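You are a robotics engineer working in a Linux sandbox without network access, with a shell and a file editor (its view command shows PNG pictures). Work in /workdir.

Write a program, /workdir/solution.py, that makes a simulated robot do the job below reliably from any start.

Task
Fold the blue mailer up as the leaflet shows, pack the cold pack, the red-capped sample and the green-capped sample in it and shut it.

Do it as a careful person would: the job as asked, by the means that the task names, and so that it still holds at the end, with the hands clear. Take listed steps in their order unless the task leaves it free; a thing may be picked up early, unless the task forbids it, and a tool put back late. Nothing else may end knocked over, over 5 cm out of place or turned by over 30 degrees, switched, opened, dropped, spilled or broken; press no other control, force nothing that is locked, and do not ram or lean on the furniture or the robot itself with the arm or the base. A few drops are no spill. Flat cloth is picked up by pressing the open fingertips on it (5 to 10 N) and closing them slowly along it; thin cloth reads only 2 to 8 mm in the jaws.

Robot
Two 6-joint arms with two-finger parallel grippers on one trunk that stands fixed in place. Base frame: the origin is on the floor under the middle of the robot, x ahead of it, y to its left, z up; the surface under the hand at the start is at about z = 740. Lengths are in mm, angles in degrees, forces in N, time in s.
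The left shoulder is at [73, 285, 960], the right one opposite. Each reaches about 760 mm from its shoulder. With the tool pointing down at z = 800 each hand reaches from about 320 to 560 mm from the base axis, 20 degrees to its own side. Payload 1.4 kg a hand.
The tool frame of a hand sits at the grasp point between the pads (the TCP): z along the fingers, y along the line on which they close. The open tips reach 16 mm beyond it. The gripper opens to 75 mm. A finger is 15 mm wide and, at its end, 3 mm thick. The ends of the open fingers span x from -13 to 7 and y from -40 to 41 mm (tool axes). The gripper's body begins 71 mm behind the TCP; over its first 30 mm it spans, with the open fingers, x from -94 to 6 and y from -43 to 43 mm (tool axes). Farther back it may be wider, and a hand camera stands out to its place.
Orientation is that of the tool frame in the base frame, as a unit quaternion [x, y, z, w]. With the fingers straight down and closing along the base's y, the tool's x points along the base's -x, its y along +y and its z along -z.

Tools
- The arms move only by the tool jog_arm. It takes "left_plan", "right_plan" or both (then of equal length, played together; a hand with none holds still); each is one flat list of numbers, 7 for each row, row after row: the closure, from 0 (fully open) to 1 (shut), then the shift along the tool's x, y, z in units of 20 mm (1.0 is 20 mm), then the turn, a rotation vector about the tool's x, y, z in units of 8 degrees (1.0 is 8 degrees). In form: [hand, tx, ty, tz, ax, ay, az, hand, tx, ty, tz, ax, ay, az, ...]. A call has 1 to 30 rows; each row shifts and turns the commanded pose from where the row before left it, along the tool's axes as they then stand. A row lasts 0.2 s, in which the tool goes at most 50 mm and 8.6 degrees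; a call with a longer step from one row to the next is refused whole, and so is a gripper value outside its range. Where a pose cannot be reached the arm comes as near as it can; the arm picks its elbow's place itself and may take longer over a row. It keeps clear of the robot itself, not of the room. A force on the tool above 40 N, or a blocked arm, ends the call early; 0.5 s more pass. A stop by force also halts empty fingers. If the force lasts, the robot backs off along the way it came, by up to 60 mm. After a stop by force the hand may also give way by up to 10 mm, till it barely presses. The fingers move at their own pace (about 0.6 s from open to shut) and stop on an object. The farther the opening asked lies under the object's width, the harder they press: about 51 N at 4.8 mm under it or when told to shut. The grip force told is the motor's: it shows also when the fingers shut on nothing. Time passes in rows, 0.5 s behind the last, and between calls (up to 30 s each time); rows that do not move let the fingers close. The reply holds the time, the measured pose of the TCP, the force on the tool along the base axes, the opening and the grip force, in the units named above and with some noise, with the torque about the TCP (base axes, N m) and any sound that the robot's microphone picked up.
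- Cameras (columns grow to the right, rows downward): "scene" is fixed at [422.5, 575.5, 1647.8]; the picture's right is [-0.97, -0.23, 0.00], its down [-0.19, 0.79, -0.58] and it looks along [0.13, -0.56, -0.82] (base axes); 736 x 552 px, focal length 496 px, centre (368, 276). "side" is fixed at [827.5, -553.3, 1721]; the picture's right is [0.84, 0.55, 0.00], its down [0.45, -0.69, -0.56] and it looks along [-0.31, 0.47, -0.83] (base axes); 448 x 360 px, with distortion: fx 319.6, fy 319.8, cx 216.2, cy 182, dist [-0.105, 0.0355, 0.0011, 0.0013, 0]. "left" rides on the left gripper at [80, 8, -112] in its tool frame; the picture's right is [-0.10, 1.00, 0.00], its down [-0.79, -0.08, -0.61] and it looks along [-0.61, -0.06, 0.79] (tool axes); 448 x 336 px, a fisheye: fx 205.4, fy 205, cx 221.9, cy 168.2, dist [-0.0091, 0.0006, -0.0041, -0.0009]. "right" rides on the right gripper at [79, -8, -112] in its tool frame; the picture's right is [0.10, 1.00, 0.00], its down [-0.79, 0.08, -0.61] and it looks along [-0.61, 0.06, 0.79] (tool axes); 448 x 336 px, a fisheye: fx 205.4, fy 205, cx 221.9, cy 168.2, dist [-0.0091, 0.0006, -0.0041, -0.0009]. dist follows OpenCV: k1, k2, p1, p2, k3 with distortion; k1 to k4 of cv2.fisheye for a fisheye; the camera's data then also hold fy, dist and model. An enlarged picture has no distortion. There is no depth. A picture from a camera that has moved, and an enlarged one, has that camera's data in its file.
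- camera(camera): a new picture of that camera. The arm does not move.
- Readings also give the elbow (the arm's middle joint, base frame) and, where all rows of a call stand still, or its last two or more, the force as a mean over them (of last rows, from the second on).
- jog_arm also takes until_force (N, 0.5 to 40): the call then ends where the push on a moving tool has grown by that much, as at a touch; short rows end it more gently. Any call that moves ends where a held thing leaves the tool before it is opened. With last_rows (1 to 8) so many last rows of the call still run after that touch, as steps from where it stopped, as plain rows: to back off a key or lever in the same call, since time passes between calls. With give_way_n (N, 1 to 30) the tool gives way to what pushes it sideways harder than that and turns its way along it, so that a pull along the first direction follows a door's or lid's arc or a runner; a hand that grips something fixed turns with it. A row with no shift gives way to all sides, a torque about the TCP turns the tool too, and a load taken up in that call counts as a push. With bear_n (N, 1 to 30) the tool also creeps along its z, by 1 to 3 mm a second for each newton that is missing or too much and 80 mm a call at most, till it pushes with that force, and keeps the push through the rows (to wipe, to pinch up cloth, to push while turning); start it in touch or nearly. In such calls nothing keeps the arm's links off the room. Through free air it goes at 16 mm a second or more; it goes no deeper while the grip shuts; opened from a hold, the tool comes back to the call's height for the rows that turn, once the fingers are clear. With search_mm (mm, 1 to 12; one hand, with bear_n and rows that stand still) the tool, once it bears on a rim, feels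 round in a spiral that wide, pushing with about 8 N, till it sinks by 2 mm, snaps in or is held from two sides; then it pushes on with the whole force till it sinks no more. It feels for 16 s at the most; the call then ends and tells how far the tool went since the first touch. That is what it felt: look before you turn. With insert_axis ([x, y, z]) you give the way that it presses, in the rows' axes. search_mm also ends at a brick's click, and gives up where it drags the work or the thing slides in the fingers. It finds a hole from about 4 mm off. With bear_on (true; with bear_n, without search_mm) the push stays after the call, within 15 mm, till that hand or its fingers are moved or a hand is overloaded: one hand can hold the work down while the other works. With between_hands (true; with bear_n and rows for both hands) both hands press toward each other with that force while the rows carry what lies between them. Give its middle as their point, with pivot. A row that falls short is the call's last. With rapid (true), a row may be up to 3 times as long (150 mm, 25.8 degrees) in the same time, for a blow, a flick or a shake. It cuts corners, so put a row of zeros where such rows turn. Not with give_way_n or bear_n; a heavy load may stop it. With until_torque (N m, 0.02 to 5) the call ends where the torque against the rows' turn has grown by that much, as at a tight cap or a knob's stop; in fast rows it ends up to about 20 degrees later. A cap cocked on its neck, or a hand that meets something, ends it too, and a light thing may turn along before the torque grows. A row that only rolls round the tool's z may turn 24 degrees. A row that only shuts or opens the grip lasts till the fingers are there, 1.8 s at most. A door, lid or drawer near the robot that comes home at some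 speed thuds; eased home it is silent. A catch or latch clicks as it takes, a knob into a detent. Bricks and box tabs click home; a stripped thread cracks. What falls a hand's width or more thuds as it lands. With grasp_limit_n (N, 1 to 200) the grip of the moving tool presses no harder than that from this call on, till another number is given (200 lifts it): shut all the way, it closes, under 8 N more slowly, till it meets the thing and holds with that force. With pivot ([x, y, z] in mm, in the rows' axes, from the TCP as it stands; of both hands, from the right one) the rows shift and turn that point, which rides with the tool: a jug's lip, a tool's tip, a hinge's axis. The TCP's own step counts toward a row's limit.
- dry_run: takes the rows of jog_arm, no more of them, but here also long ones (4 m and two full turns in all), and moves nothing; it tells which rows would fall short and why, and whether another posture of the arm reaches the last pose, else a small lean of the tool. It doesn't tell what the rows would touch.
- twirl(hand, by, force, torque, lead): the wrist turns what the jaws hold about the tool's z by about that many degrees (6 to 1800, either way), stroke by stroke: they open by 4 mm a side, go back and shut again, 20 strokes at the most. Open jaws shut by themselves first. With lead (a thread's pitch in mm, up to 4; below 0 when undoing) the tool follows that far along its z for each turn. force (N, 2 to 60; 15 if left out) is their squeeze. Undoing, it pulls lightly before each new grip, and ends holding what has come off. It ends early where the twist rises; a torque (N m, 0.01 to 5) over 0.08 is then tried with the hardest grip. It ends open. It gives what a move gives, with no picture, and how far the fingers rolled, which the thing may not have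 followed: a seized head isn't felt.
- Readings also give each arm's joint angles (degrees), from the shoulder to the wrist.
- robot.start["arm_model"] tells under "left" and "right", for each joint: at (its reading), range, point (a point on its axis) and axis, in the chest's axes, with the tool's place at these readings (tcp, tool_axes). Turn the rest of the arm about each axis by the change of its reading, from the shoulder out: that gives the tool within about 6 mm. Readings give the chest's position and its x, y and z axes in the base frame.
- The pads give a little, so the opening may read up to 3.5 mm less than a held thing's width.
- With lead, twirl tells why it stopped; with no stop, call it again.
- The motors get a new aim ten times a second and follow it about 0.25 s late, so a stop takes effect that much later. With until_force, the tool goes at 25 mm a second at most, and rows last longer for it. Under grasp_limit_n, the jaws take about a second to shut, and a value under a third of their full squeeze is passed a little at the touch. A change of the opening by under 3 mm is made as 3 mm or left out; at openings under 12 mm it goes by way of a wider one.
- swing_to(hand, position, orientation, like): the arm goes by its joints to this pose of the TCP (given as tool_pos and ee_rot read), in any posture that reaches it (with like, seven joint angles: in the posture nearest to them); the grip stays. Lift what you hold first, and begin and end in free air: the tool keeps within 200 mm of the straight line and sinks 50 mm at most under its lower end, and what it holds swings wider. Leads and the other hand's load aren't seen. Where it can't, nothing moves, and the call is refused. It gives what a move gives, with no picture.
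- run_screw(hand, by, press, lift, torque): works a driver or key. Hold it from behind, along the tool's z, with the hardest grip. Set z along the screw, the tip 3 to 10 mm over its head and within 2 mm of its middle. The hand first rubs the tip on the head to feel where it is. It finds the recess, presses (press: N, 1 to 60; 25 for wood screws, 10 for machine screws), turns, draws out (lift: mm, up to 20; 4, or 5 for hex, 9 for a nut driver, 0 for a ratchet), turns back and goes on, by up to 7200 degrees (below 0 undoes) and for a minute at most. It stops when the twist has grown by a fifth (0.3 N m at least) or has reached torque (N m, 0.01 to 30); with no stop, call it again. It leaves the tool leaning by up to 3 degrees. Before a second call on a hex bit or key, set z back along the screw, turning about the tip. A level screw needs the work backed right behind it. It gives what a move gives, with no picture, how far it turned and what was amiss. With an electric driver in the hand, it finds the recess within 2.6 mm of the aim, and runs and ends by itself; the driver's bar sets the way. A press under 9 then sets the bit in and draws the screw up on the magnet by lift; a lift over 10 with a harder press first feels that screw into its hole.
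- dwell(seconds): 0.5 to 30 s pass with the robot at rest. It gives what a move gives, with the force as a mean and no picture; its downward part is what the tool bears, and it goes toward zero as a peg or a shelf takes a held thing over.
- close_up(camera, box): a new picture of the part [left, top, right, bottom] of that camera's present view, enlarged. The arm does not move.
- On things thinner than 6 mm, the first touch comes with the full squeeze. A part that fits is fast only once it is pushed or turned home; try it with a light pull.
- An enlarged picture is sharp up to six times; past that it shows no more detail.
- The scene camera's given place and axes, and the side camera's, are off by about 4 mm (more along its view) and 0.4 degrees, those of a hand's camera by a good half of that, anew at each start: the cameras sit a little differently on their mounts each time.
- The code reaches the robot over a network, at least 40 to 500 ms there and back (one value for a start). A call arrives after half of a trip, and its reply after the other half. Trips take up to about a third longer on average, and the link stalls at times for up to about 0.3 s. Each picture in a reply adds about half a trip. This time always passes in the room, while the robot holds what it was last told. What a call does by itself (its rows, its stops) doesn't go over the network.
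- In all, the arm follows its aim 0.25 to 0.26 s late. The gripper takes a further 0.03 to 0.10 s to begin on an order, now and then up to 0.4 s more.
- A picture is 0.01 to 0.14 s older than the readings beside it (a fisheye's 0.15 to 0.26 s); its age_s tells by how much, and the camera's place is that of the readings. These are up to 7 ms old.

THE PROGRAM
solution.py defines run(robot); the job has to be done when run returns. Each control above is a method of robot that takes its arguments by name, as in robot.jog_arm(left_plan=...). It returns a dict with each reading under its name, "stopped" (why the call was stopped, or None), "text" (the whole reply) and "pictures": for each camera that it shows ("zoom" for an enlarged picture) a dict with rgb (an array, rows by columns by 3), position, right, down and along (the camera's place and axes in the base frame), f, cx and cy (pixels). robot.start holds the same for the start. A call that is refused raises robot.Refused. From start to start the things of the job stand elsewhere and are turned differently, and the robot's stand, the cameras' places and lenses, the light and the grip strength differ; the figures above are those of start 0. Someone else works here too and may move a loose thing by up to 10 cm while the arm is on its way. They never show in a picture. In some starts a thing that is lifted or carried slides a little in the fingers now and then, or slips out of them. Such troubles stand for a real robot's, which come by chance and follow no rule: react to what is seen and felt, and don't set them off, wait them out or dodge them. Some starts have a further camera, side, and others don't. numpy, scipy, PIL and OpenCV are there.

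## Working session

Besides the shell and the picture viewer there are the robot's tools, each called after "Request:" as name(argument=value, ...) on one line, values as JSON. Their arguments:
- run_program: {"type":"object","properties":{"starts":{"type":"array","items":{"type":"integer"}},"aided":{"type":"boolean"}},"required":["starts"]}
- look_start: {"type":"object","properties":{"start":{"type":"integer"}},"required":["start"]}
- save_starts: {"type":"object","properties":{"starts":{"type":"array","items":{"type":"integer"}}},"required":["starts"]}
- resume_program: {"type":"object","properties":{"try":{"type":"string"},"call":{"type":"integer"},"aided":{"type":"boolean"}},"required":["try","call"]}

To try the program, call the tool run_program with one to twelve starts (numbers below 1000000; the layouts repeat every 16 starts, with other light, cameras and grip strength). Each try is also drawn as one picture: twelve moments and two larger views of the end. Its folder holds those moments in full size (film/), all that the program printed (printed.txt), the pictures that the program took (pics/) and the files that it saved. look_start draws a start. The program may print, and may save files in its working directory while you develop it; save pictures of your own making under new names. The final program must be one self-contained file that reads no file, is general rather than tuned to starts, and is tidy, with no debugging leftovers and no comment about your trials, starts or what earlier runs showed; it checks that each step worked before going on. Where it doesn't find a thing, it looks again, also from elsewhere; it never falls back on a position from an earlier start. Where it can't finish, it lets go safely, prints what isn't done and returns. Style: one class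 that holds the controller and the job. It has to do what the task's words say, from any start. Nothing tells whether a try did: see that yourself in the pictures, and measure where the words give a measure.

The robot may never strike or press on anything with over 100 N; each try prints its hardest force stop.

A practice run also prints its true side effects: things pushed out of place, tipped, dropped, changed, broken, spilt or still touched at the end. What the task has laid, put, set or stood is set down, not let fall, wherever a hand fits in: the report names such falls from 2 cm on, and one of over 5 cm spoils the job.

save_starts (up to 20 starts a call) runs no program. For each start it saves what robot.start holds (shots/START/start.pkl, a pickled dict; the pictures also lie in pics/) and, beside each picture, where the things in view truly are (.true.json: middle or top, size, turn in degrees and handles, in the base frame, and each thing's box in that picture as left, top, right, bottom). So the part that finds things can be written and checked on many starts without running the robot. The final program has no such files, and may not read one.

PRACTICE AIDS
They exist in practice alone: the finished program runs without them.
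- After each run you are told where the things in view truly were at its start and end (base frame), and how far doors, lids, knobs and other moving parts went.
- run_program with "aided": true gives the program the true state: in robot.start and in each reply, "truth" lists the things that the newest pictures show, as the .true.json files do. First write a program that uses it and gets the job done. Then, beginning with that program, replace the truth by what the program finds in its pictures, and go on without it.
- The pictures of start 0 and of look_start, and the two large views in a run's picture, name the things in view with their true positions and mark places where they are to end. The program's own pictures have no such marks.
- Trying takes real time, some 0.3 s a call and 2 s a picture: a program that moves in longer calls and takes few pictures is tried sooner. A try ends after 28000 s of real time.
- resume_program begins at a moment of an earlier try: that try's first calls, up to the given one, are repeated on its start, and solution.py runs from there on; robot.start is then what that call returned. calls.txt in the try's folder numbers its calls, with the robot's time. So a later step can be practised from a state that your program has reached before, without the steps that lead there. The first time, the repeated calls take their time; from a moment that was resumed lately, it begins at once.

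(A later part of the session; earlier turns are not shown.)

```bash
cd /workdir && ls && wc src/* job.py ctl.py core.py geo.py vis0.py
```

```text
__pycache__
calls.sh
core.py
ctl.py
e1.py
fing.py
fitfk.py
geo.py
geo0.py
id1.py
id2.py
id3.py
id4.py
id5.py
id6.py
ik1.py
job.py
kin.py
last.sh
lib0.py
log.txt
mont.py
old
pics
rect.py
runs
shots
solution.py
src
start0
t1.py
t10.py
t2.py
t3.py
t4.py
t5.py
t6.py
t7.py
t8.py
t9.py
vis0.py
Fingers thicken OUTWARD (23 at base); racks cross the middle. In-box hand centre |y|<=38. Wings go down at y=+-71..88 -> keep items within |y|<=62: 2+1 stack. Tuck window 104..113.6 (stop = wings' front edges). Box+items only ~2.2N: every lid op needs holder or self-balanced force. Side posture roll=-90 (camera down, blade up) has good reach at rise 30-45.
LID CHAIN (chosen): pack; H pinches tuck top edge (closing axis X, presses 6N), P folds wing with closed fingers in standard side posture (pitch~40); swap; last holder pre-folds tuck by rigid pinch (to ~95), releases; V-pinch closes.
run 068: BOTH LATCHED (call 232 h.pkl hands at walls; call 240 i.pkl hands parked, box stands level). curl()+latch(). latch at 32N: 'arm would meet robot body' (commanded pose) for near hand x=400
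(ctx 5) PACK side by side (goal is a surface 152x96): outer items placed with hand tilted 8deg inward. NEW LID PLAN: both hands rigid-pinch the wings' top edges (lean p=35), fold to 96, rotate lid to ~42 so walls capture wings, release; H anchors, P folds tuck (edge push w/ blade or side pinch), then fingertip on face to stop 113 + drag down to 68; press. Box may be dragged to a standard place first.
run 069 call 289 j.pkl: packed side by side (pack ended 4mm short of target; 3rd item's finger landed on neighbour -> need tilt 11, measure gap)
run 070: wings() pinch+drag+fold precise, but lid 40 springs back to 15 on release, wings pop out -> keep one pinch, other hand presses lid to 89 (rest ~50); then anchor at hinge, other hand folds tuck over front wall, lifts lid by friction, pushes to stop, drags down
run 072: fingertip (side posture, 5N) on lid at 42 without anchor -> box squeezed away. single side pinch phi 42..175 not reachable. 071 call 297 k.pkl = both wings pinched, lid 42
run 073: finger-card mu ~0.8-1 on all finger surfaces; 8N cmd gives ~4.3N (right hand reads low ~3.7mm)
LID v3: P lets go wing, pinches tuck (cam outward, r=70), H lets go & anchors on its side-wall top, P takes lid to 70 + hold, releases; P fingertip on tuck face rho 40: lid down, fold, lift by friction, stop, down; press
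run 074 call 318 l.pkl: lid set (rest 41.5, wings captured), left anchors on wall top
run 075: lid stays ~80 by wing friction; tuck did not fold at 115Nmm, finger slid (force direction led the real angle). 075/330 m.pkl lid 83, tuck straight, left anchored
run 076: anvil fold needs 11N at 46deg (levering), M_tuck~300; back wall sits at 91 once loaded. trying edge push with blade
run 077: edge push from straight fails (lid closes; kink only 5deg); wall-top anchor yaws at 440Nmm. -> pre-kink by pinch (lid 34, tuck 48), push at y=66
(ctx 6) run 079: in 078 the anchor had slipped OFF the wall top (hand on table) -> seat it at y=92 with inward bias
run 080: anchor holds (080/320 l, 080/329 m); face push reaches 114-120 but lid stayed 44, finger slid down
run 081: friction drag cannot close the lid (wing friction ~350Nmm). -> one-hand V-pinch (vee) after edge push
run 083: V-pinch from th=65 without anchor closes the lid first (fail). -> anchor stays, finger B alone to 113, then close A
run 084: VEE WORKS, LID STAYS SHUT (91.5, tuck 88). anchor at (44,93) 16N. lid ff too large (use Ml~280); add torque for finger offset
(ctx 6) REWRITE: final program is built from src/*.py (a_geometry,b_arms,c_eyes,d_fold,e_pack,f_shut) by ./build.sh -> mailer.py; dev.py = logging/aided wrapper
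  272  1858 12176 src/a_geometry.py
  229  1700 13471 src/b_arms.py
  190  1399 12043 src/c_eyes.py
  255   917 19759 job.py
  159   628 10630 ctl.py
  141   936  5841 core.py
   41   136  2261 geo.py
   55   157  3541 vis0.py
 1342  7731 79722 total
```

```bash
cd /workdir && cat src/a_geometry.py
```

```text
"""Fold the blue mailer, pack the cold pack and both samples in it, and shut it.

Lengths are in mm, angles in degrees, forces in N and torques in N mm. The box frame has its origin on the table under
the middle of the mailer's floor, x toward the lid, y to the left and z up. The arms are soft, so each aim carries the
wrench that the hand is to exert there, and the command is set beyond the aim by as much as that wrench bends the arm.
"""
import re
from collections import namedtuple
from functools import lru_cache

import cv2
import numpy as np
from numpy.linalg import norm
from scipy.optimize import least_squares
from scipy.spatial import cKDTree
from scipy.spatial.transform import Rotation

HANDS = ("left", "right")
SIDE = {"left": 1, "right": -1}
OTHER = {"left": "right", "right": "left"}
TABLE = 740.0
Aim = namedtuple("Aim", "tip axes gap wrench", defaults=(0, np.zeros(6)))


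def vec(*values):
    return np.array(values, float)


def unit(v):
    return v / (norm(v, axis=-1, keepdims=True) + 1e-12)


def dot(a, b):
    return np.sum(a * b, -1)


def cos(degrees):
    return np.cos(np.radians(degrees))


def sin(degrees):
    return np.sin(np.radians(degrees))


def turn(v):
    """Rotation matrix of a rotation vector in degrees."""
    return cv2.Rodrigues(np.radians(v))[0]


def turn_of(R):
    """Rotation vector, in degrees, of a matrix or a stack of them."""
    return np.degrees(Rotation.from_matrix(R).as_rotvec())


def about(axis, degrees):
    """Rotation, or a stack of them, about a coordinate axis."""
    i, j = (axis + 1) % 3, (axis + 2) % 3
    R = np.zeros(np.shape(degrees) + (3, 3))
    R[..., axis, axis] = 1
    R[..., i, i] = R[..., j, j] = cos(degrees)
    R[..., j, i], R[..., i, j] = sin(degrees), -sin(degrees)
    return R


def apply(R, v):
    return (R @ np.asarray(v, float)[..., None])[..., 0]


X, Y, Z = 0, 1, 2
AHEAD, LEFT, UP = np.eye(3)
DOWN = np.diag([-1.0, 1.0, -1.0])
TIP = vec(0, 0, 16)

# The arm with its upper arm upright and its forearm and tool pointing ahead.
JOINT_AXES = (Z, Y, Y, Y, Z, X)
LINKS = vec([20, 0, 41], [0, 0, 264], [245, 0, 60], [74, 0, 0], [35.3, 0, 0], [131, 0, -44])
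FLANGE = vec([0, 0, 1], [0, 1, 0], [-1, 0, 0])
LOW, HIGH = vec(-148, -88, -88, -88, -88, -118), vec(148, 118, 85, 88, 88, 118)
STIFFNESS = np.radians(vec(80, 80, 80, 10, 10, 10) * 1000)
# An arm's errors: joint offsets, shift and turn of its base, shift and turn of its camera, wrist sag and backlash.
USUAL_ERRORS = np.r_[np.zeros(18), .6, .18, .05, .08]
ERROR_SPREAD = np.r_[[3] * 6, [6] * 3, [1] * 3, [4] * 3, [.3] * 3, .4, .06, .04, .04]
BACKLASH = [19, 20, 20, 21, 21, 21]
USUAL_FRICTION = vec(.22, .9, .55, .5, .5, .45)
# The hand's corners must stay ahead of the trunk's beam or above it.
BEAM_FRONT, BEAM_TOP = 186, 892
CORNERS = vec([0, 0, 0], [82, 0, -130], *[[x, y, -90] for x in (-94, 6) for y in (-43, 43)])

# Postures from which a hand views the flat blank: place in the box frame (y toward its own side), rise, roll and pitch.
POSTURES = ((-40, 130, 130, 85, -20, 10), (-90, 170, 80, 60, 0, 10), (-70, 40, 100, 80, 0, 0), (-110, 30, 110, 65, -80, 10),
            (10, 90, 120, 85, 35, 10), (-80, 90, 100, 90, 0, 30), (20, 230, 90, 80, -50, 15), (-60, 40, 170, 70, -70, 30),
            (0, -10, 100, 70, 15, 5), (50, 150, 90, 60, -25, 0), (-80, 150, 150, 50, 0, 20), (-10, 290, 100, 90, -70, 20))


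def forward(hand, q):
    """Nominal tool place and axes at joint angles (or a stack of them), with each joint's place and axis."""
    p, R, joints = vec(60, 300 * SIDE[hand], 919) + 0 * q[..., :3], np.eye(3), []
    for i, axis in enumerate(JOINT_AXES):
        R = R @ about(axis, q[..., i])
        joints.append((p, R[..., axis]))
        p = p + R @ LINKS[i]
    return p, R @ FLANGE, joints


def inverse(hand, p, R):
    """Nominal joint angles of a tool pose (or a stack of them), and by how many degrees they keep within reach."""
    wrist = p - apply(R, (44, 0, 166.3)) - (60, 300 * SIDE[hand], 960)
    yaw = np.degrees(np.arctan2(wrist[..., 1], wrist[..., 0]))
    M = about(Z, -yaw) @ R @ FLANGE.T
    pitch = (np.degrees(np.arctan2(-M[..., 2, 0], M[..., 0, 0])) + 115) % 360 - 115
    sway = np.degrees(np.arcsin(np.clip(M[..., 1, 0], -1, 1)))
    roll = np.degrees(np.arctan2(-M[..., 1, 2], M[..., 1, 1]))
    out, up = norm(wrist[..., :2], axis=-1) - 20 - 74 * cos(pitch), wrist[..., 2] + 74 * sin(pitch)
    upper, fore = norm(LINKS[1]), norm(LINKS[2])
    stretch = (out ** 2 + up ** 2 - upper ** 2 - fore ** 2) / (2 * upper * fore)
    bend = np.degrees(np.arccos(np.clip(stretch, -1, 1)))
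    shoulder = np.degrees(np.arctan2(out, up) - np.arctan2(fore * sin(bend), upper + fore * cos(bend)))
    elbow = bend - np.degrees(np.arctan2(LINKS[2, 0], LINKS[2, 2]))
    q = np.stack([yaw, shoulder, elbow, pitch - shoulder - elbow, sway, roll], -1)
    room = np.minimum(np.minimum(q - LOW, HIGH - q).min(-1), bend - 12 - 500 * np.maximum(stretch - 1, 0))
    return q, room


def levers(hand, q):
    """Torque at each joint for each unit of force and torque at the fingertips."""
    p, R, joints = forward(hand, q)
    tip = p + apply(R, TIP)
    return np.stack([np.concatenate([np.cross(axis, tip - place), axis], -1) for place, axis in joints], -2)


def sag(hand, q):
    """How the gripper's weight loads the wrist's joints."""
    p, R, joints = forward(hand, q)
    weight, load = p + apply(R, (-40, 0, -90)), np.zeros(q.shape)
    for i in (3, 4):
        load[..., i] = dot(np.cross(weight - joints[i][0], -UP), joints[i][1]) / 150
    return load


def tool(along, camera):
    """Tool axes with the fingers along one direction and the camera toward another."""
    z = unit(vec(*along))
    x = unit(vec(*camera) - z * (vec(*camera) @ z))
    return np.array([x, np.cross(z, x), z]).T


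def side_tool(side, rise, roll=0, pitch=0):
    """Tool axes that come in from one side at this rise; roll turns the camera inward, pitch points the fingers ahead."""
    return about(Y, -pitch) @ about(X, -side * (90 - rise)) @ about(Z, side * roll) @ DOWN


def extent(R, direction):
    """How far the shut fingertips stand out from their middle in a direction."""
    return 5.75 * abs(R[:, 0] @ direction) + 2 * abs(R[:, 1] @ direction)


@lru_cache(None)
def hand_balls(hand, gap):
    """The gripper as balls (x, y, z, radius) in tool axes, from the fingertips."""
    balls = [(x, y, -90, 13) for x in np.linspace(-84, -4, 6) for y in np.linspace(-33, 33, 5)]
    balls += [(-44, 0, z, 30) for z in range(-116, -190, -18)]
    balls += [(x, 8 * SIDE[hand], -130, 7) for x in range(-10, 70, 10)] + [(82, 8 * SIDE[hand], -130, 17)]
    for back in (1, 7, 14, 22, 31, 41, 51, 61, 70):
        blade, half = np.interp(back, (0, 51, 61, 68), (-5.5, -52, -70, -95)), np.interp(back, (0, 29, 71), (1.5, 3, 11.5))
        for x in np.linspace(blade + half, 6 - half, 2 + int(-blade / 11)):
            balls += [(x, finger * (gap / 2 + half), -back, half) for finger in (1, -1)]
    return np.array(balls)


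# The blank as it lies flat: each panel's parent, its crease (a point and the axis) and its outline, counterclockwise.
PANELS = {
    "floor": (None, None, None, [(-61.5, -98.3), (61.5, -98.3), (61.5, 98.3), (-61.5, 98.3)]),
    "front": ("floor", (-61.5, 0), (0, 1), [(-61.5, 95.6), (-134.4, 95.6), (-134.4, 11), (-126.6, 7.8), (-123.4, 0),
                                            (-126.6, -7.8), (-134.4, -11), (-134.4, -95.6), (-61.5, -95.6)]),
    "back": ("floor", (61.5, 0), (0, -1), [(61.5, -95.6), (134.5, -95.6), (134.5, 95.6), (61.5, 95.6)]),
    "lid": ("back", (134.5, 0), (0, -1), [(134.5, -88), (255.5, -88), (255.5, 88), (134.5, 88)]),
    "tuck": ("lid", (255.5, 0), (0, -1), [(255.5, -83.6), (300, -83.6), (316, -77), (322.4, -61), (322.4, 61), (316, 77),
                                          (300, 83.6), (255.5, 83.6)]),
    **{(name, side): (parent if parent in ("floor", "front", "back", "lid") else (parent, side), (0, y * side), (side, 0),
                      [(u, v * side) for u, v in outline[::side]])
       for side in (1, -1) for name, parent, y, outline in (
           ("front ear", "front", 95, [(-65, 95), (-69, 152.4), (-116, 152.4), (-130.4, 127.6), (-132.8, 95)]),
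           ("back ear", "back", 95, [(132.8, 95), (130.4, 127.6), (116, 152.4), (69, 152.4), (65, 95)]),
           ("wing", "lid", 88, [(248.8, 88), (226.8, 152.4), (189.6, 152.4), (167, 135.6), (151, 119.6), (142, 105.6),
                                (138.4, 88)]),
           ("outer", "floor", 98.3, [(62.8, 98.3), (62.8, 171.3), (-62.8, 171.3), (-62.8, 98.3)]),
           ("top", "outer", 171.3, [(60, 171.3), (60, 178), (-60, 178), (-60, 171.3)]),
           ("inner", "top", 178, [(59, 178), (56, 250), (44, 250), (44, 253), (21, 253), (21, 250), (-21, 250), (-21, 253),
                                  (-44, 253), (-44, 250), (-56, 250), (-59, 178)]))}}
NAMES = list(PANELS)
CHART_CORNER = vec(-140, -260)


def lie(panel, folds):
    """Rotation and shift that take a panel's middle plane from the flat blank to its place in the box frame."""
    parent, point, axis, _ = PANELS[panel]
    if parent is None:
        return np.eye(3), vec(0, 0, 1.5)
    R, shift = lie(parent, folds)
    Q, point = turn(vec(*axis, 0) * folds.get(panel, 0)), vec(*point, 0)
    return R @ Q, shift + R @ (point - Q @ point)


def folded(folds):
    """The rotations and the shifts of all panels."""
    return tuple(map(np.array, zip(*(lie(panel, folds) for panel in NAMES))))


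def crease(stiffness, angle, rest=0):
    """Torque that holds a crease at an angle."""
    return stiffness * max(0, min(angle - rest, .38 * angle + 3.5))


def chart():
    """A map of the flat blank, in millimetres, of the panel that each point belongs to."""
    owner = np.full((520, 470), -1, np.int16)
    for k, panel in enumerate(NAMES):
        cv2.fillPoly(owner, [np.round((PANELS[panel][3] - CHART_CORNER - .5) * 8).astype(np.int32)], k, shift=3)
    return owner


CHART = chart()


def owner(points):
    cell = np.clip(points[..., :2] - CHART_CORNER, 0, (469, 519)).astype(int)
    return CHART[cell[..., 1], cell[..., 0]]


def rims(spacing=7):
    """Points along all outlines: their panels, places, outward directions, and whether the card is cut there."""
    found = []
    for k, panel in enumerate(NAMES):
        corners = [vec(*corner, 0) for corner in PANELS[panel][3]]
        joined = [i for i, name in enumerate(NAMES) if name == PANELS[panel][0] or PANELS[name][0] == panel]
        for a, b in zip(corners, corners[1:] + corners[:1]):
            count, out = round(norm(b - a) / spacing), unit(np.cross(b - a, UP))
            for i in range(count):
                point = a + (b - a) * (i + .5) / count
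                found.append((k, point, out, owner(point + 2 * out) not in joined))
    return tuple(map(np.array, zip(*found)))


RIM_PANEL, RIM_POINT, RIM_OUT, RIM_CUT = rims()
FACE_POINT = np.array([p for p in np.mgrid[-131:322:9, -247:250:9, 0:1].reshape(3, -1).T if owner(p) >= 0], float)
FACE_PANEL = owner(FACE_POINT)


def first_hit(eye, points, turns, shifts):
    """Where the rays from an eye to points first meet a panel, as a share of the way there; infinite if nowhere."""
    start, way = np.einsum("kji,kj->ki", turns, eye - shifts)[:, None], (points - eye) @ turns
    share = -start[..., 2] / (way[..., 2] + 1e-9)
    met = (owner(start + share[..., None] * way) == np.arange(len(NAMES))[:, None]) & (share > 0)
    return np.where(met, share, np.inf).min(0)


def project(lens, seen):
    """Pixels of points given in a camera's axes."""
    if lens.get("model") == "fisheye":
        radius = norm(seen[..., :2], axis=-1) + 1e-9
        angle = np.minimum(np.arctan2(radius, seen[..., 2]), 1.6)
        scale = angle * np.polyval([*lens["dist"][::-1], 1], angle ** 2) / radius
    else:
        scale = 1 / np.maximum(seen[..., 2], 1)
    return seen[..., :2] * scale[..., None] * (lens["f"], lens.get("fy", lens["f"])) + (lens["cx"] - .5, lens["cy"] - .5)


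def sample(image, pixels):
    """An image's values at rows of pixels; zero outside it."""
    return cv2.remap(image, pixels.astype(np.float32), None, cv2.INTER_LINEAR)
```

```bash
cd /workdir && cat src/b_arms.py
```

```text
class Mailer:
    """The controller of both arms, the tracker of the mailer, and the job."""

    def __init__(self, robot):
        self.robot, self.now, self.sounds = robot, robot.start, ""
        self.errors = {hand: USUAL_ERRORS.copy() for hand in HANDS}
        self.friction = {hand: USUAL_FRICTION.copy() for hand in HANDS}
        self.droop = {hand: np.zeros(6) for hand in HANDS}
        self.command, self.wanted, self.slip, self.goal, self.mount = {}, {}, {}, {}, {}
        self.centre, self.yaw, self.folds = vec(400, 0, TABLE), 0.0, dict.fromkeys(NAMES[1:], 0.0)
        self.near = self.far = self.carrier = None
        self.packed = {}
        for hand in HANDS:
            self.settle(hand, 75)
            (p, R), picture = self.reading(hand), robot.start["pictures"][hand]
            self.mount[hand] = (R.T @ (picture["position"] - p) - TIP,
                                R.T @ np.array([picture[axis] for axis in ("right", "down", "along")]).T)

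    # The arms

    def reading(self, hand):
        return vec(*self.now[hand + "_tool_pos"]), Rotation.from_quat(self.now[hand + "_ee_rot"]).as_matrix()

    def angles(self, hand):
        return inverse(hand, *self.reading(hand))[0]

    def opening(self, hand):
        return self.now[hand + "_finger_gap"]

    def model(self, hand, q, slip, errors=None):
        """Where the fingertips and the tool's axes truly are at joint readings q, reached in the directions of slip."""
        e = self.errors[hand] if errors is None else errors
        p, R, _ = forward(hand, q + e[:6] + e[18] * sag(hand, q) - slip * e[BACKLASH])
        Q, middle = turn(e[9:12]), vec(400, 0, TABLE)
        return apply(Q, p + apply(R, TIP) - middle) + middle + e[6:9], Q @ R

    def pose(self, hand):
        return self.model(hand, self.angles(hand), self.slip[hand])

    def solve(self, hand, aims):
        """Joint readings that put a hand at aims, and the room that they leave to its limits and to the trunk."""
        tips, axes, e = np.array([aim.tip for aim in aims]), np.array([aim.axes for aim in aims]), self.errors[hand]
        Q, middle = turn(e[9:12]), vec(400, 0, TABLE)
        q, room = inverse(hand, (tips - apply(axes, TIP) - middle - e[6:9]) @ Q + middle, Q.T @ axes)
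        q = q - e[:6] - e[18] * sag(hand, q)
        p, R, _ = forward(hand, q)
        corners = p[:, None] + (CORNERS + TIP) @ R.transpose(0, 2, 1)
        beam = np.maximum(corners[..., 0] - BEAM_FRONT, corners[..., 2] - BEAM_TOP).min(1)
        return q, np.min([room + 8, inverse(hand, p, R)[1], beam / 2], 0)

    def room(self, hand, *aims):
        return self.solve(hand, aims)[1].min()

    def settle(self, hand, gap):
        """Take the measured pose for the commanded one, as the robot does after a stop."""
        self.command[hand], self.wanted[hand], self.slip[hand] = self.reading(hand), self.angles(hand), np.zeros(6)
        self.goal[hand] = Aim(*self.pose(hand), gap)

    def spaced(self, speed, paths):
        """Paths of aims cut into equally many steps, each short enough for one row."""
        last, steps = self.goal, {hand: [] for hand in paths}
        for k in range(max(map(len, paths.values()))):
            ahead = {hand: path[min(k, len(path) - 1)] for hand, path in paths.items()}
            swing = {hand: turn_of(last[hand].axes.T @ ahead[hand].axes) for hand in paths}
            count = max(int(np.ceil(max(norm(ahead[hand].tip - last[hand].tip) / (speed * .2), .5,
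                                        norm(ahead[hand].wrench[:3] - last[hand].wrench[:3]) / 2.5,
                                        norm(swing[hand]) / min(6, speed / 5)) - 1e-6)) for hand in paths)
            for hand in paths:
                a, b = last[hand], ahead[hand]
                steps[hand] += [Aim(a.tip + (b.tip - a.tip) * t, a.axes @ turn(swing[hand] * t), a.gap + (b.gap - a.gap) * t,
                                    a.wrench + (b.wrench - a.wrench) * t) for t in np.arange(1, count + 1) / count]
            last = ahead
        return steps

    def rows(self, hand, aims):
        """One row for each aim, allowing for the wrench and the joints' friction, each with the state that it leaves."""
        q, room = self.solve(hand, aims)
        if room.min() < 1:
            raise RuntimeError(f"the {hand} hand cannot reach {aims[room.argmin()].tip.round()}")
        q = q + apply(levers(hand, q), [aim.wrench for aim in aims]) / STIFFNESS
        wanted, slip, (p, R), rows = self.wanted[hand], self.slip[hand], self.command[hand], []
        for angles, aim in zip(q, aims):
            slip, wanted = np.clip(slip + (angles - wanted) / .15, -1, 1), angles
            beyond = slip * (self.friction[hand] + self.errors[hand][BACKLASH]) + self.droop[hand]
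            place, axes, _ = forward(hand, np.clip(angles + beyond, LOW, HIGH))
            shift, swing = R.T @ (place - p), turn_of(R.T @ axes)
            shift, swing = unit(shift) * min(norm(shift), 49), unit(swing) * min(norm(swing), 8.5)
            p, R = p + R @ shift, R @ turn(swing)
            rows.append(([1 - aim.gap / 75, *shift / 20, *swing / 8], (wanted, slip, (p, R), aim)))
        return rows

    def move(self, speed, paths, grip=None, stops=2):
        """Take hands through their paths of aims; after a stop, go on from where they are."""
        steps = self.spaced(speed, paths)
        plans = {hand: self.rows(hand, aims) for hand, aims in steps.items()}
        count = len(next(iter(plans.values())))
        size = int(np.ceil(count / np.ceil(count / 30)))
        for first in range(0, count, size):
            part = {hand: rows[first:first + size] for hand, rows in plans.items()}
            call = {hand + "_plan": [float(x) for row, _ in rows for x in row] for hand, rows in part.items()}
            self.now = self.robot.jog_arm(**call, **({"grasp_limit_n": grip} if grip else {}))
            self.sounds += "".join(re.findall("heard:.*", self.now["text"]))
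            if self.now["stopped"]:
                row = re.search(r"row (\d+)", self.now["stopped"])
                done = min(count - 1, first + (int(row[1]) - 1 if row else 0))
                rest = {hand: steps[hand][done:] if hand in steps else [self.goal[hand]] for hand in HANDS}
                for hand in HANDS:
                    self.settle(hand, rest[hand][0].gap)
                if not stops:
                    raise RuntimeError("the arms were " + self.now["stopped"])
                return self.move(speed, rest, grip, stops - 1)
            for hand, rows in part.items():
                self.wanted[hand], self.slip[hand], self.command[hand], self.goal[hand] = rows[-1][1]

    def go(self, hand, speed, *aims, grip=None):
        self.move(speed, {hand: aims}, grip)

    def braced(self, hand, speed, *aims):
        """Move one hand while the other, which holds the box down, takes up its push."""
        held = self.goal[OTHER[hand]]
        self.move(speed, {hand: aims, OTHER[hand]: [held._replace(wrench=np.r_[-.8 * aim.wrench[:2], held.wrench[2:]])
                                                    for aim in aims]})

    def press_to(self, hand, aim, direction):
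        """Push harder or softer along a direction until the fingertips are at the aim."""
        direction = self.axes @ direction
        for _ in range(3):
            short = (aim.tip - self.pose(hand)[0]) @ direction
            if abs(short) < 1:
                break
            lever = levers(hand, self.angles(hand))[:, :3] @ direction
            more = np.clip(short / np.radians(lever @ (lever / STIFFNESS)), -2, 2)
            aim = aim._replace(wrench=aim.wrench + np.r_[direction * more, 0, 0, 0])
            self.braced(hand, 60, aim)

    def wait(self, seconds):
        self.now = self.robot.dwell(seconds=seconds)
        self.sounds += "".join(re.findall("heard:.*", self.now["text"]))

    def pinch(self, hand, aim, grip=30):
        """Shut the fingers at an aim, and tell whether there is card between them."""
        self.go(hand, 40, aim, grip=grip)
        self.wait(.6)
        return .8 < self.opening(hand) < 7

    # Aims and routes

    @property
    def axes(self):
        return about(Z, self.yaw)

    def at(self, place, axes, gap=0, force=(0, 0, 0), torque=(0, 0, 0), finger=0):
        """An aim given in the box frame; with finger 1 or -1 the place is that of one fingertip."""
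        offset = axes[:, 1] * finger * gap / 2
        wrench = np.r_[self.axes @ force, self.axes @ (torque + np.cross(offset, force))]
        return Aim(self.centre + self.axes @ (place - offset), self.axes @ axes, gap, wrench)

    def shifted(self, hand, shift=(0, 0, 0), back=0, gap=None):
        """A hand's present aim without its wrench, shifted in the box's axes and drawn back along the fingers."""
        tip, axes, present, _ = self.goal[hand]
        return Aim(tip + self.axes @ shift - axes[:, 2] * back, axes, present if gap is None else gap)

    def eased(self, hand, aim):
        """An aim, with the fingers leaning away from the shoulder as far as it takes to reach it."""
        axis = unit(np.cross(aim.tip - vec(60, 300 * SIDE[hand], 0), UP))
        aims = [aim._replace(axes=turn(axis * lean) @ aim.axes) for lean in range(0, 60, 3)]
        return aims[np.argmax(np.minimum(self.solve(hand, aims)[1], 6))]

    def easiest(self, hand, make, choices):
        """The first choice whose aims are well within reach, or else the one that leaves the most room."""
        return max(choices, key=lambda choice: min(12, self.room(hand, *make(choice))))

    def balls(self, hand, aims, arm=True):
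        """The gripper, and the arm, at each of some aims as balls: their middles and radii."""
        local = [hand_balls(hand, 3 * round(aim.gap / 3)) for aim in aims]
        middles, radii = np.array([aim.tip + ball[:, :3] @ aim.axes.T for aim, ball in zip(aims, local)]), local[0][:, 3]
        if arm:
            joints = [place[:, None] for place, _ in forward(hand, self.solve(hand, aims)[0])[2][1:5]]
            share = np.linspace(0, 1, 9)[:, None]
            middles = np.concatenate([middles, *(a + (b - a) * share for a, b in zip(joints, joints[1:]))], 1)
            radii = np.r_[radii, [40] * 27]
        return middles, radii

    def clearance(self, hand, aims):
        """How far a hand at each of some aims keeps from the box and the table, and a third as far from the other arm."""
        turns, shifts = folded(self.folds)
        card = self.centre + (apply(turns[FACE_PANEL], FACE_POINT) + shifts[FACE_PANEL]) @ self.axes.T
        middles, radii = self.balls(hand, aims)
        (others,), other_radii = self.balls(OTHER[hand], [self.goal[OTHER[hand]]])
        gaps = [cKDTree(card).query(middles)[0] - 3 - radii, middles[..., 2] - TABLE - radii]
        for group in (other_radii < 20, other_radii >= 20):
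            apart, nearest = cKDTree(others[group]).query(middles)
            gaps.append((apart - other_radii[group][nearest] - radii) / 3)
        return np.min(gaps, (0, 2))

    def leg(self, hand, a, b):
        """Aims from a to b with the joints turning evenly, and the fingertips on a straight line where that is in reach."""
        p, q = self.solve(hand, (a, b))[0]
        shares = np.linspace(0, 1, 2 + int(max(abs(q - p).max() / 6, norm(b.tip - a.tip) / 25)))[1:-1]
        curved = [Aim(*self.model(hand, p + (q - p) * t, np.zeros(6)), a.gap + (b.gap - a.gap) * t) for t in shares] + [b]
        straight = [aim._replace(tip=a.tip + (b.tip - a.tip) * t) for t, aim in zip(shares, curved)] + [b]
        return straight if self.room(hand, *straight) > 2 else curved

    def travel(self, hand, aim, speed=250, margin=18):
        """Go through free air to an aim, by the first of several routes that keeps clear of everything."""
        start, best = self.shifted(hand), (-np.inf, None)
        ends = np.minimum(self.clearance(hand, (start, aim)) - 3, margin)
        for height, out in ((0, 0), (70, 0), (110, 0), (150, 0), (150, 70), (190, 0), (110, 150), (190, 150), (240, 80), (300, 0)):
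            over = [self.eased(hand, end._replace(tip=end.tip + (0, out * SIDE[hand], max(0, TABLE + height - end.tip[2]))))
                    for end in (start, aim)]
            for stops in ([start, *over, aim], [start, over[1], aim], [start, over[0], aim])[:3 if height else 1]:
                route = [step for a, b in zip(stops, stops[1:]) if norm(b.tip - a.tip) > 1 or b is aim
                         for step in self.leg(hand, a, b)]
                tips = np.array([step.tip for step in route])
                needed = np.minimum(*(least + norm(tips - end.tip, axis=1) / 6 for least, end in zip(ends, (start, aim))))
                spare = min((self.clearance(hand, route) - np.minimum(needed, margin)).min(), 50 * (self.room(hand, *route) - 2))
                best = max(best, (spare, route), key=lambda pair: pair[0])
                if spare >= 0:
                    return self.go(hand, speed, *route)
        if best[0] < -12:
            raise RuntimeError(f"the {hand} hand finds no free way to {aim.tip.round()}")
        self.go(hand, speed / 2, *best[1])

    def park(self, hand):
        """Put a hand out of the way, from where its camera overlooks the box."""
        side = SIDE[hand]
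        tip = vec(self.centre[0] - 40, self.centre[1] + 290 * side, TABLE + 140)
        self.travel(hand, self.eased(hand, Aim(tip, side_tool(side, 75, roll=-50, pitch=10), self.goal[hand].gap)))
```

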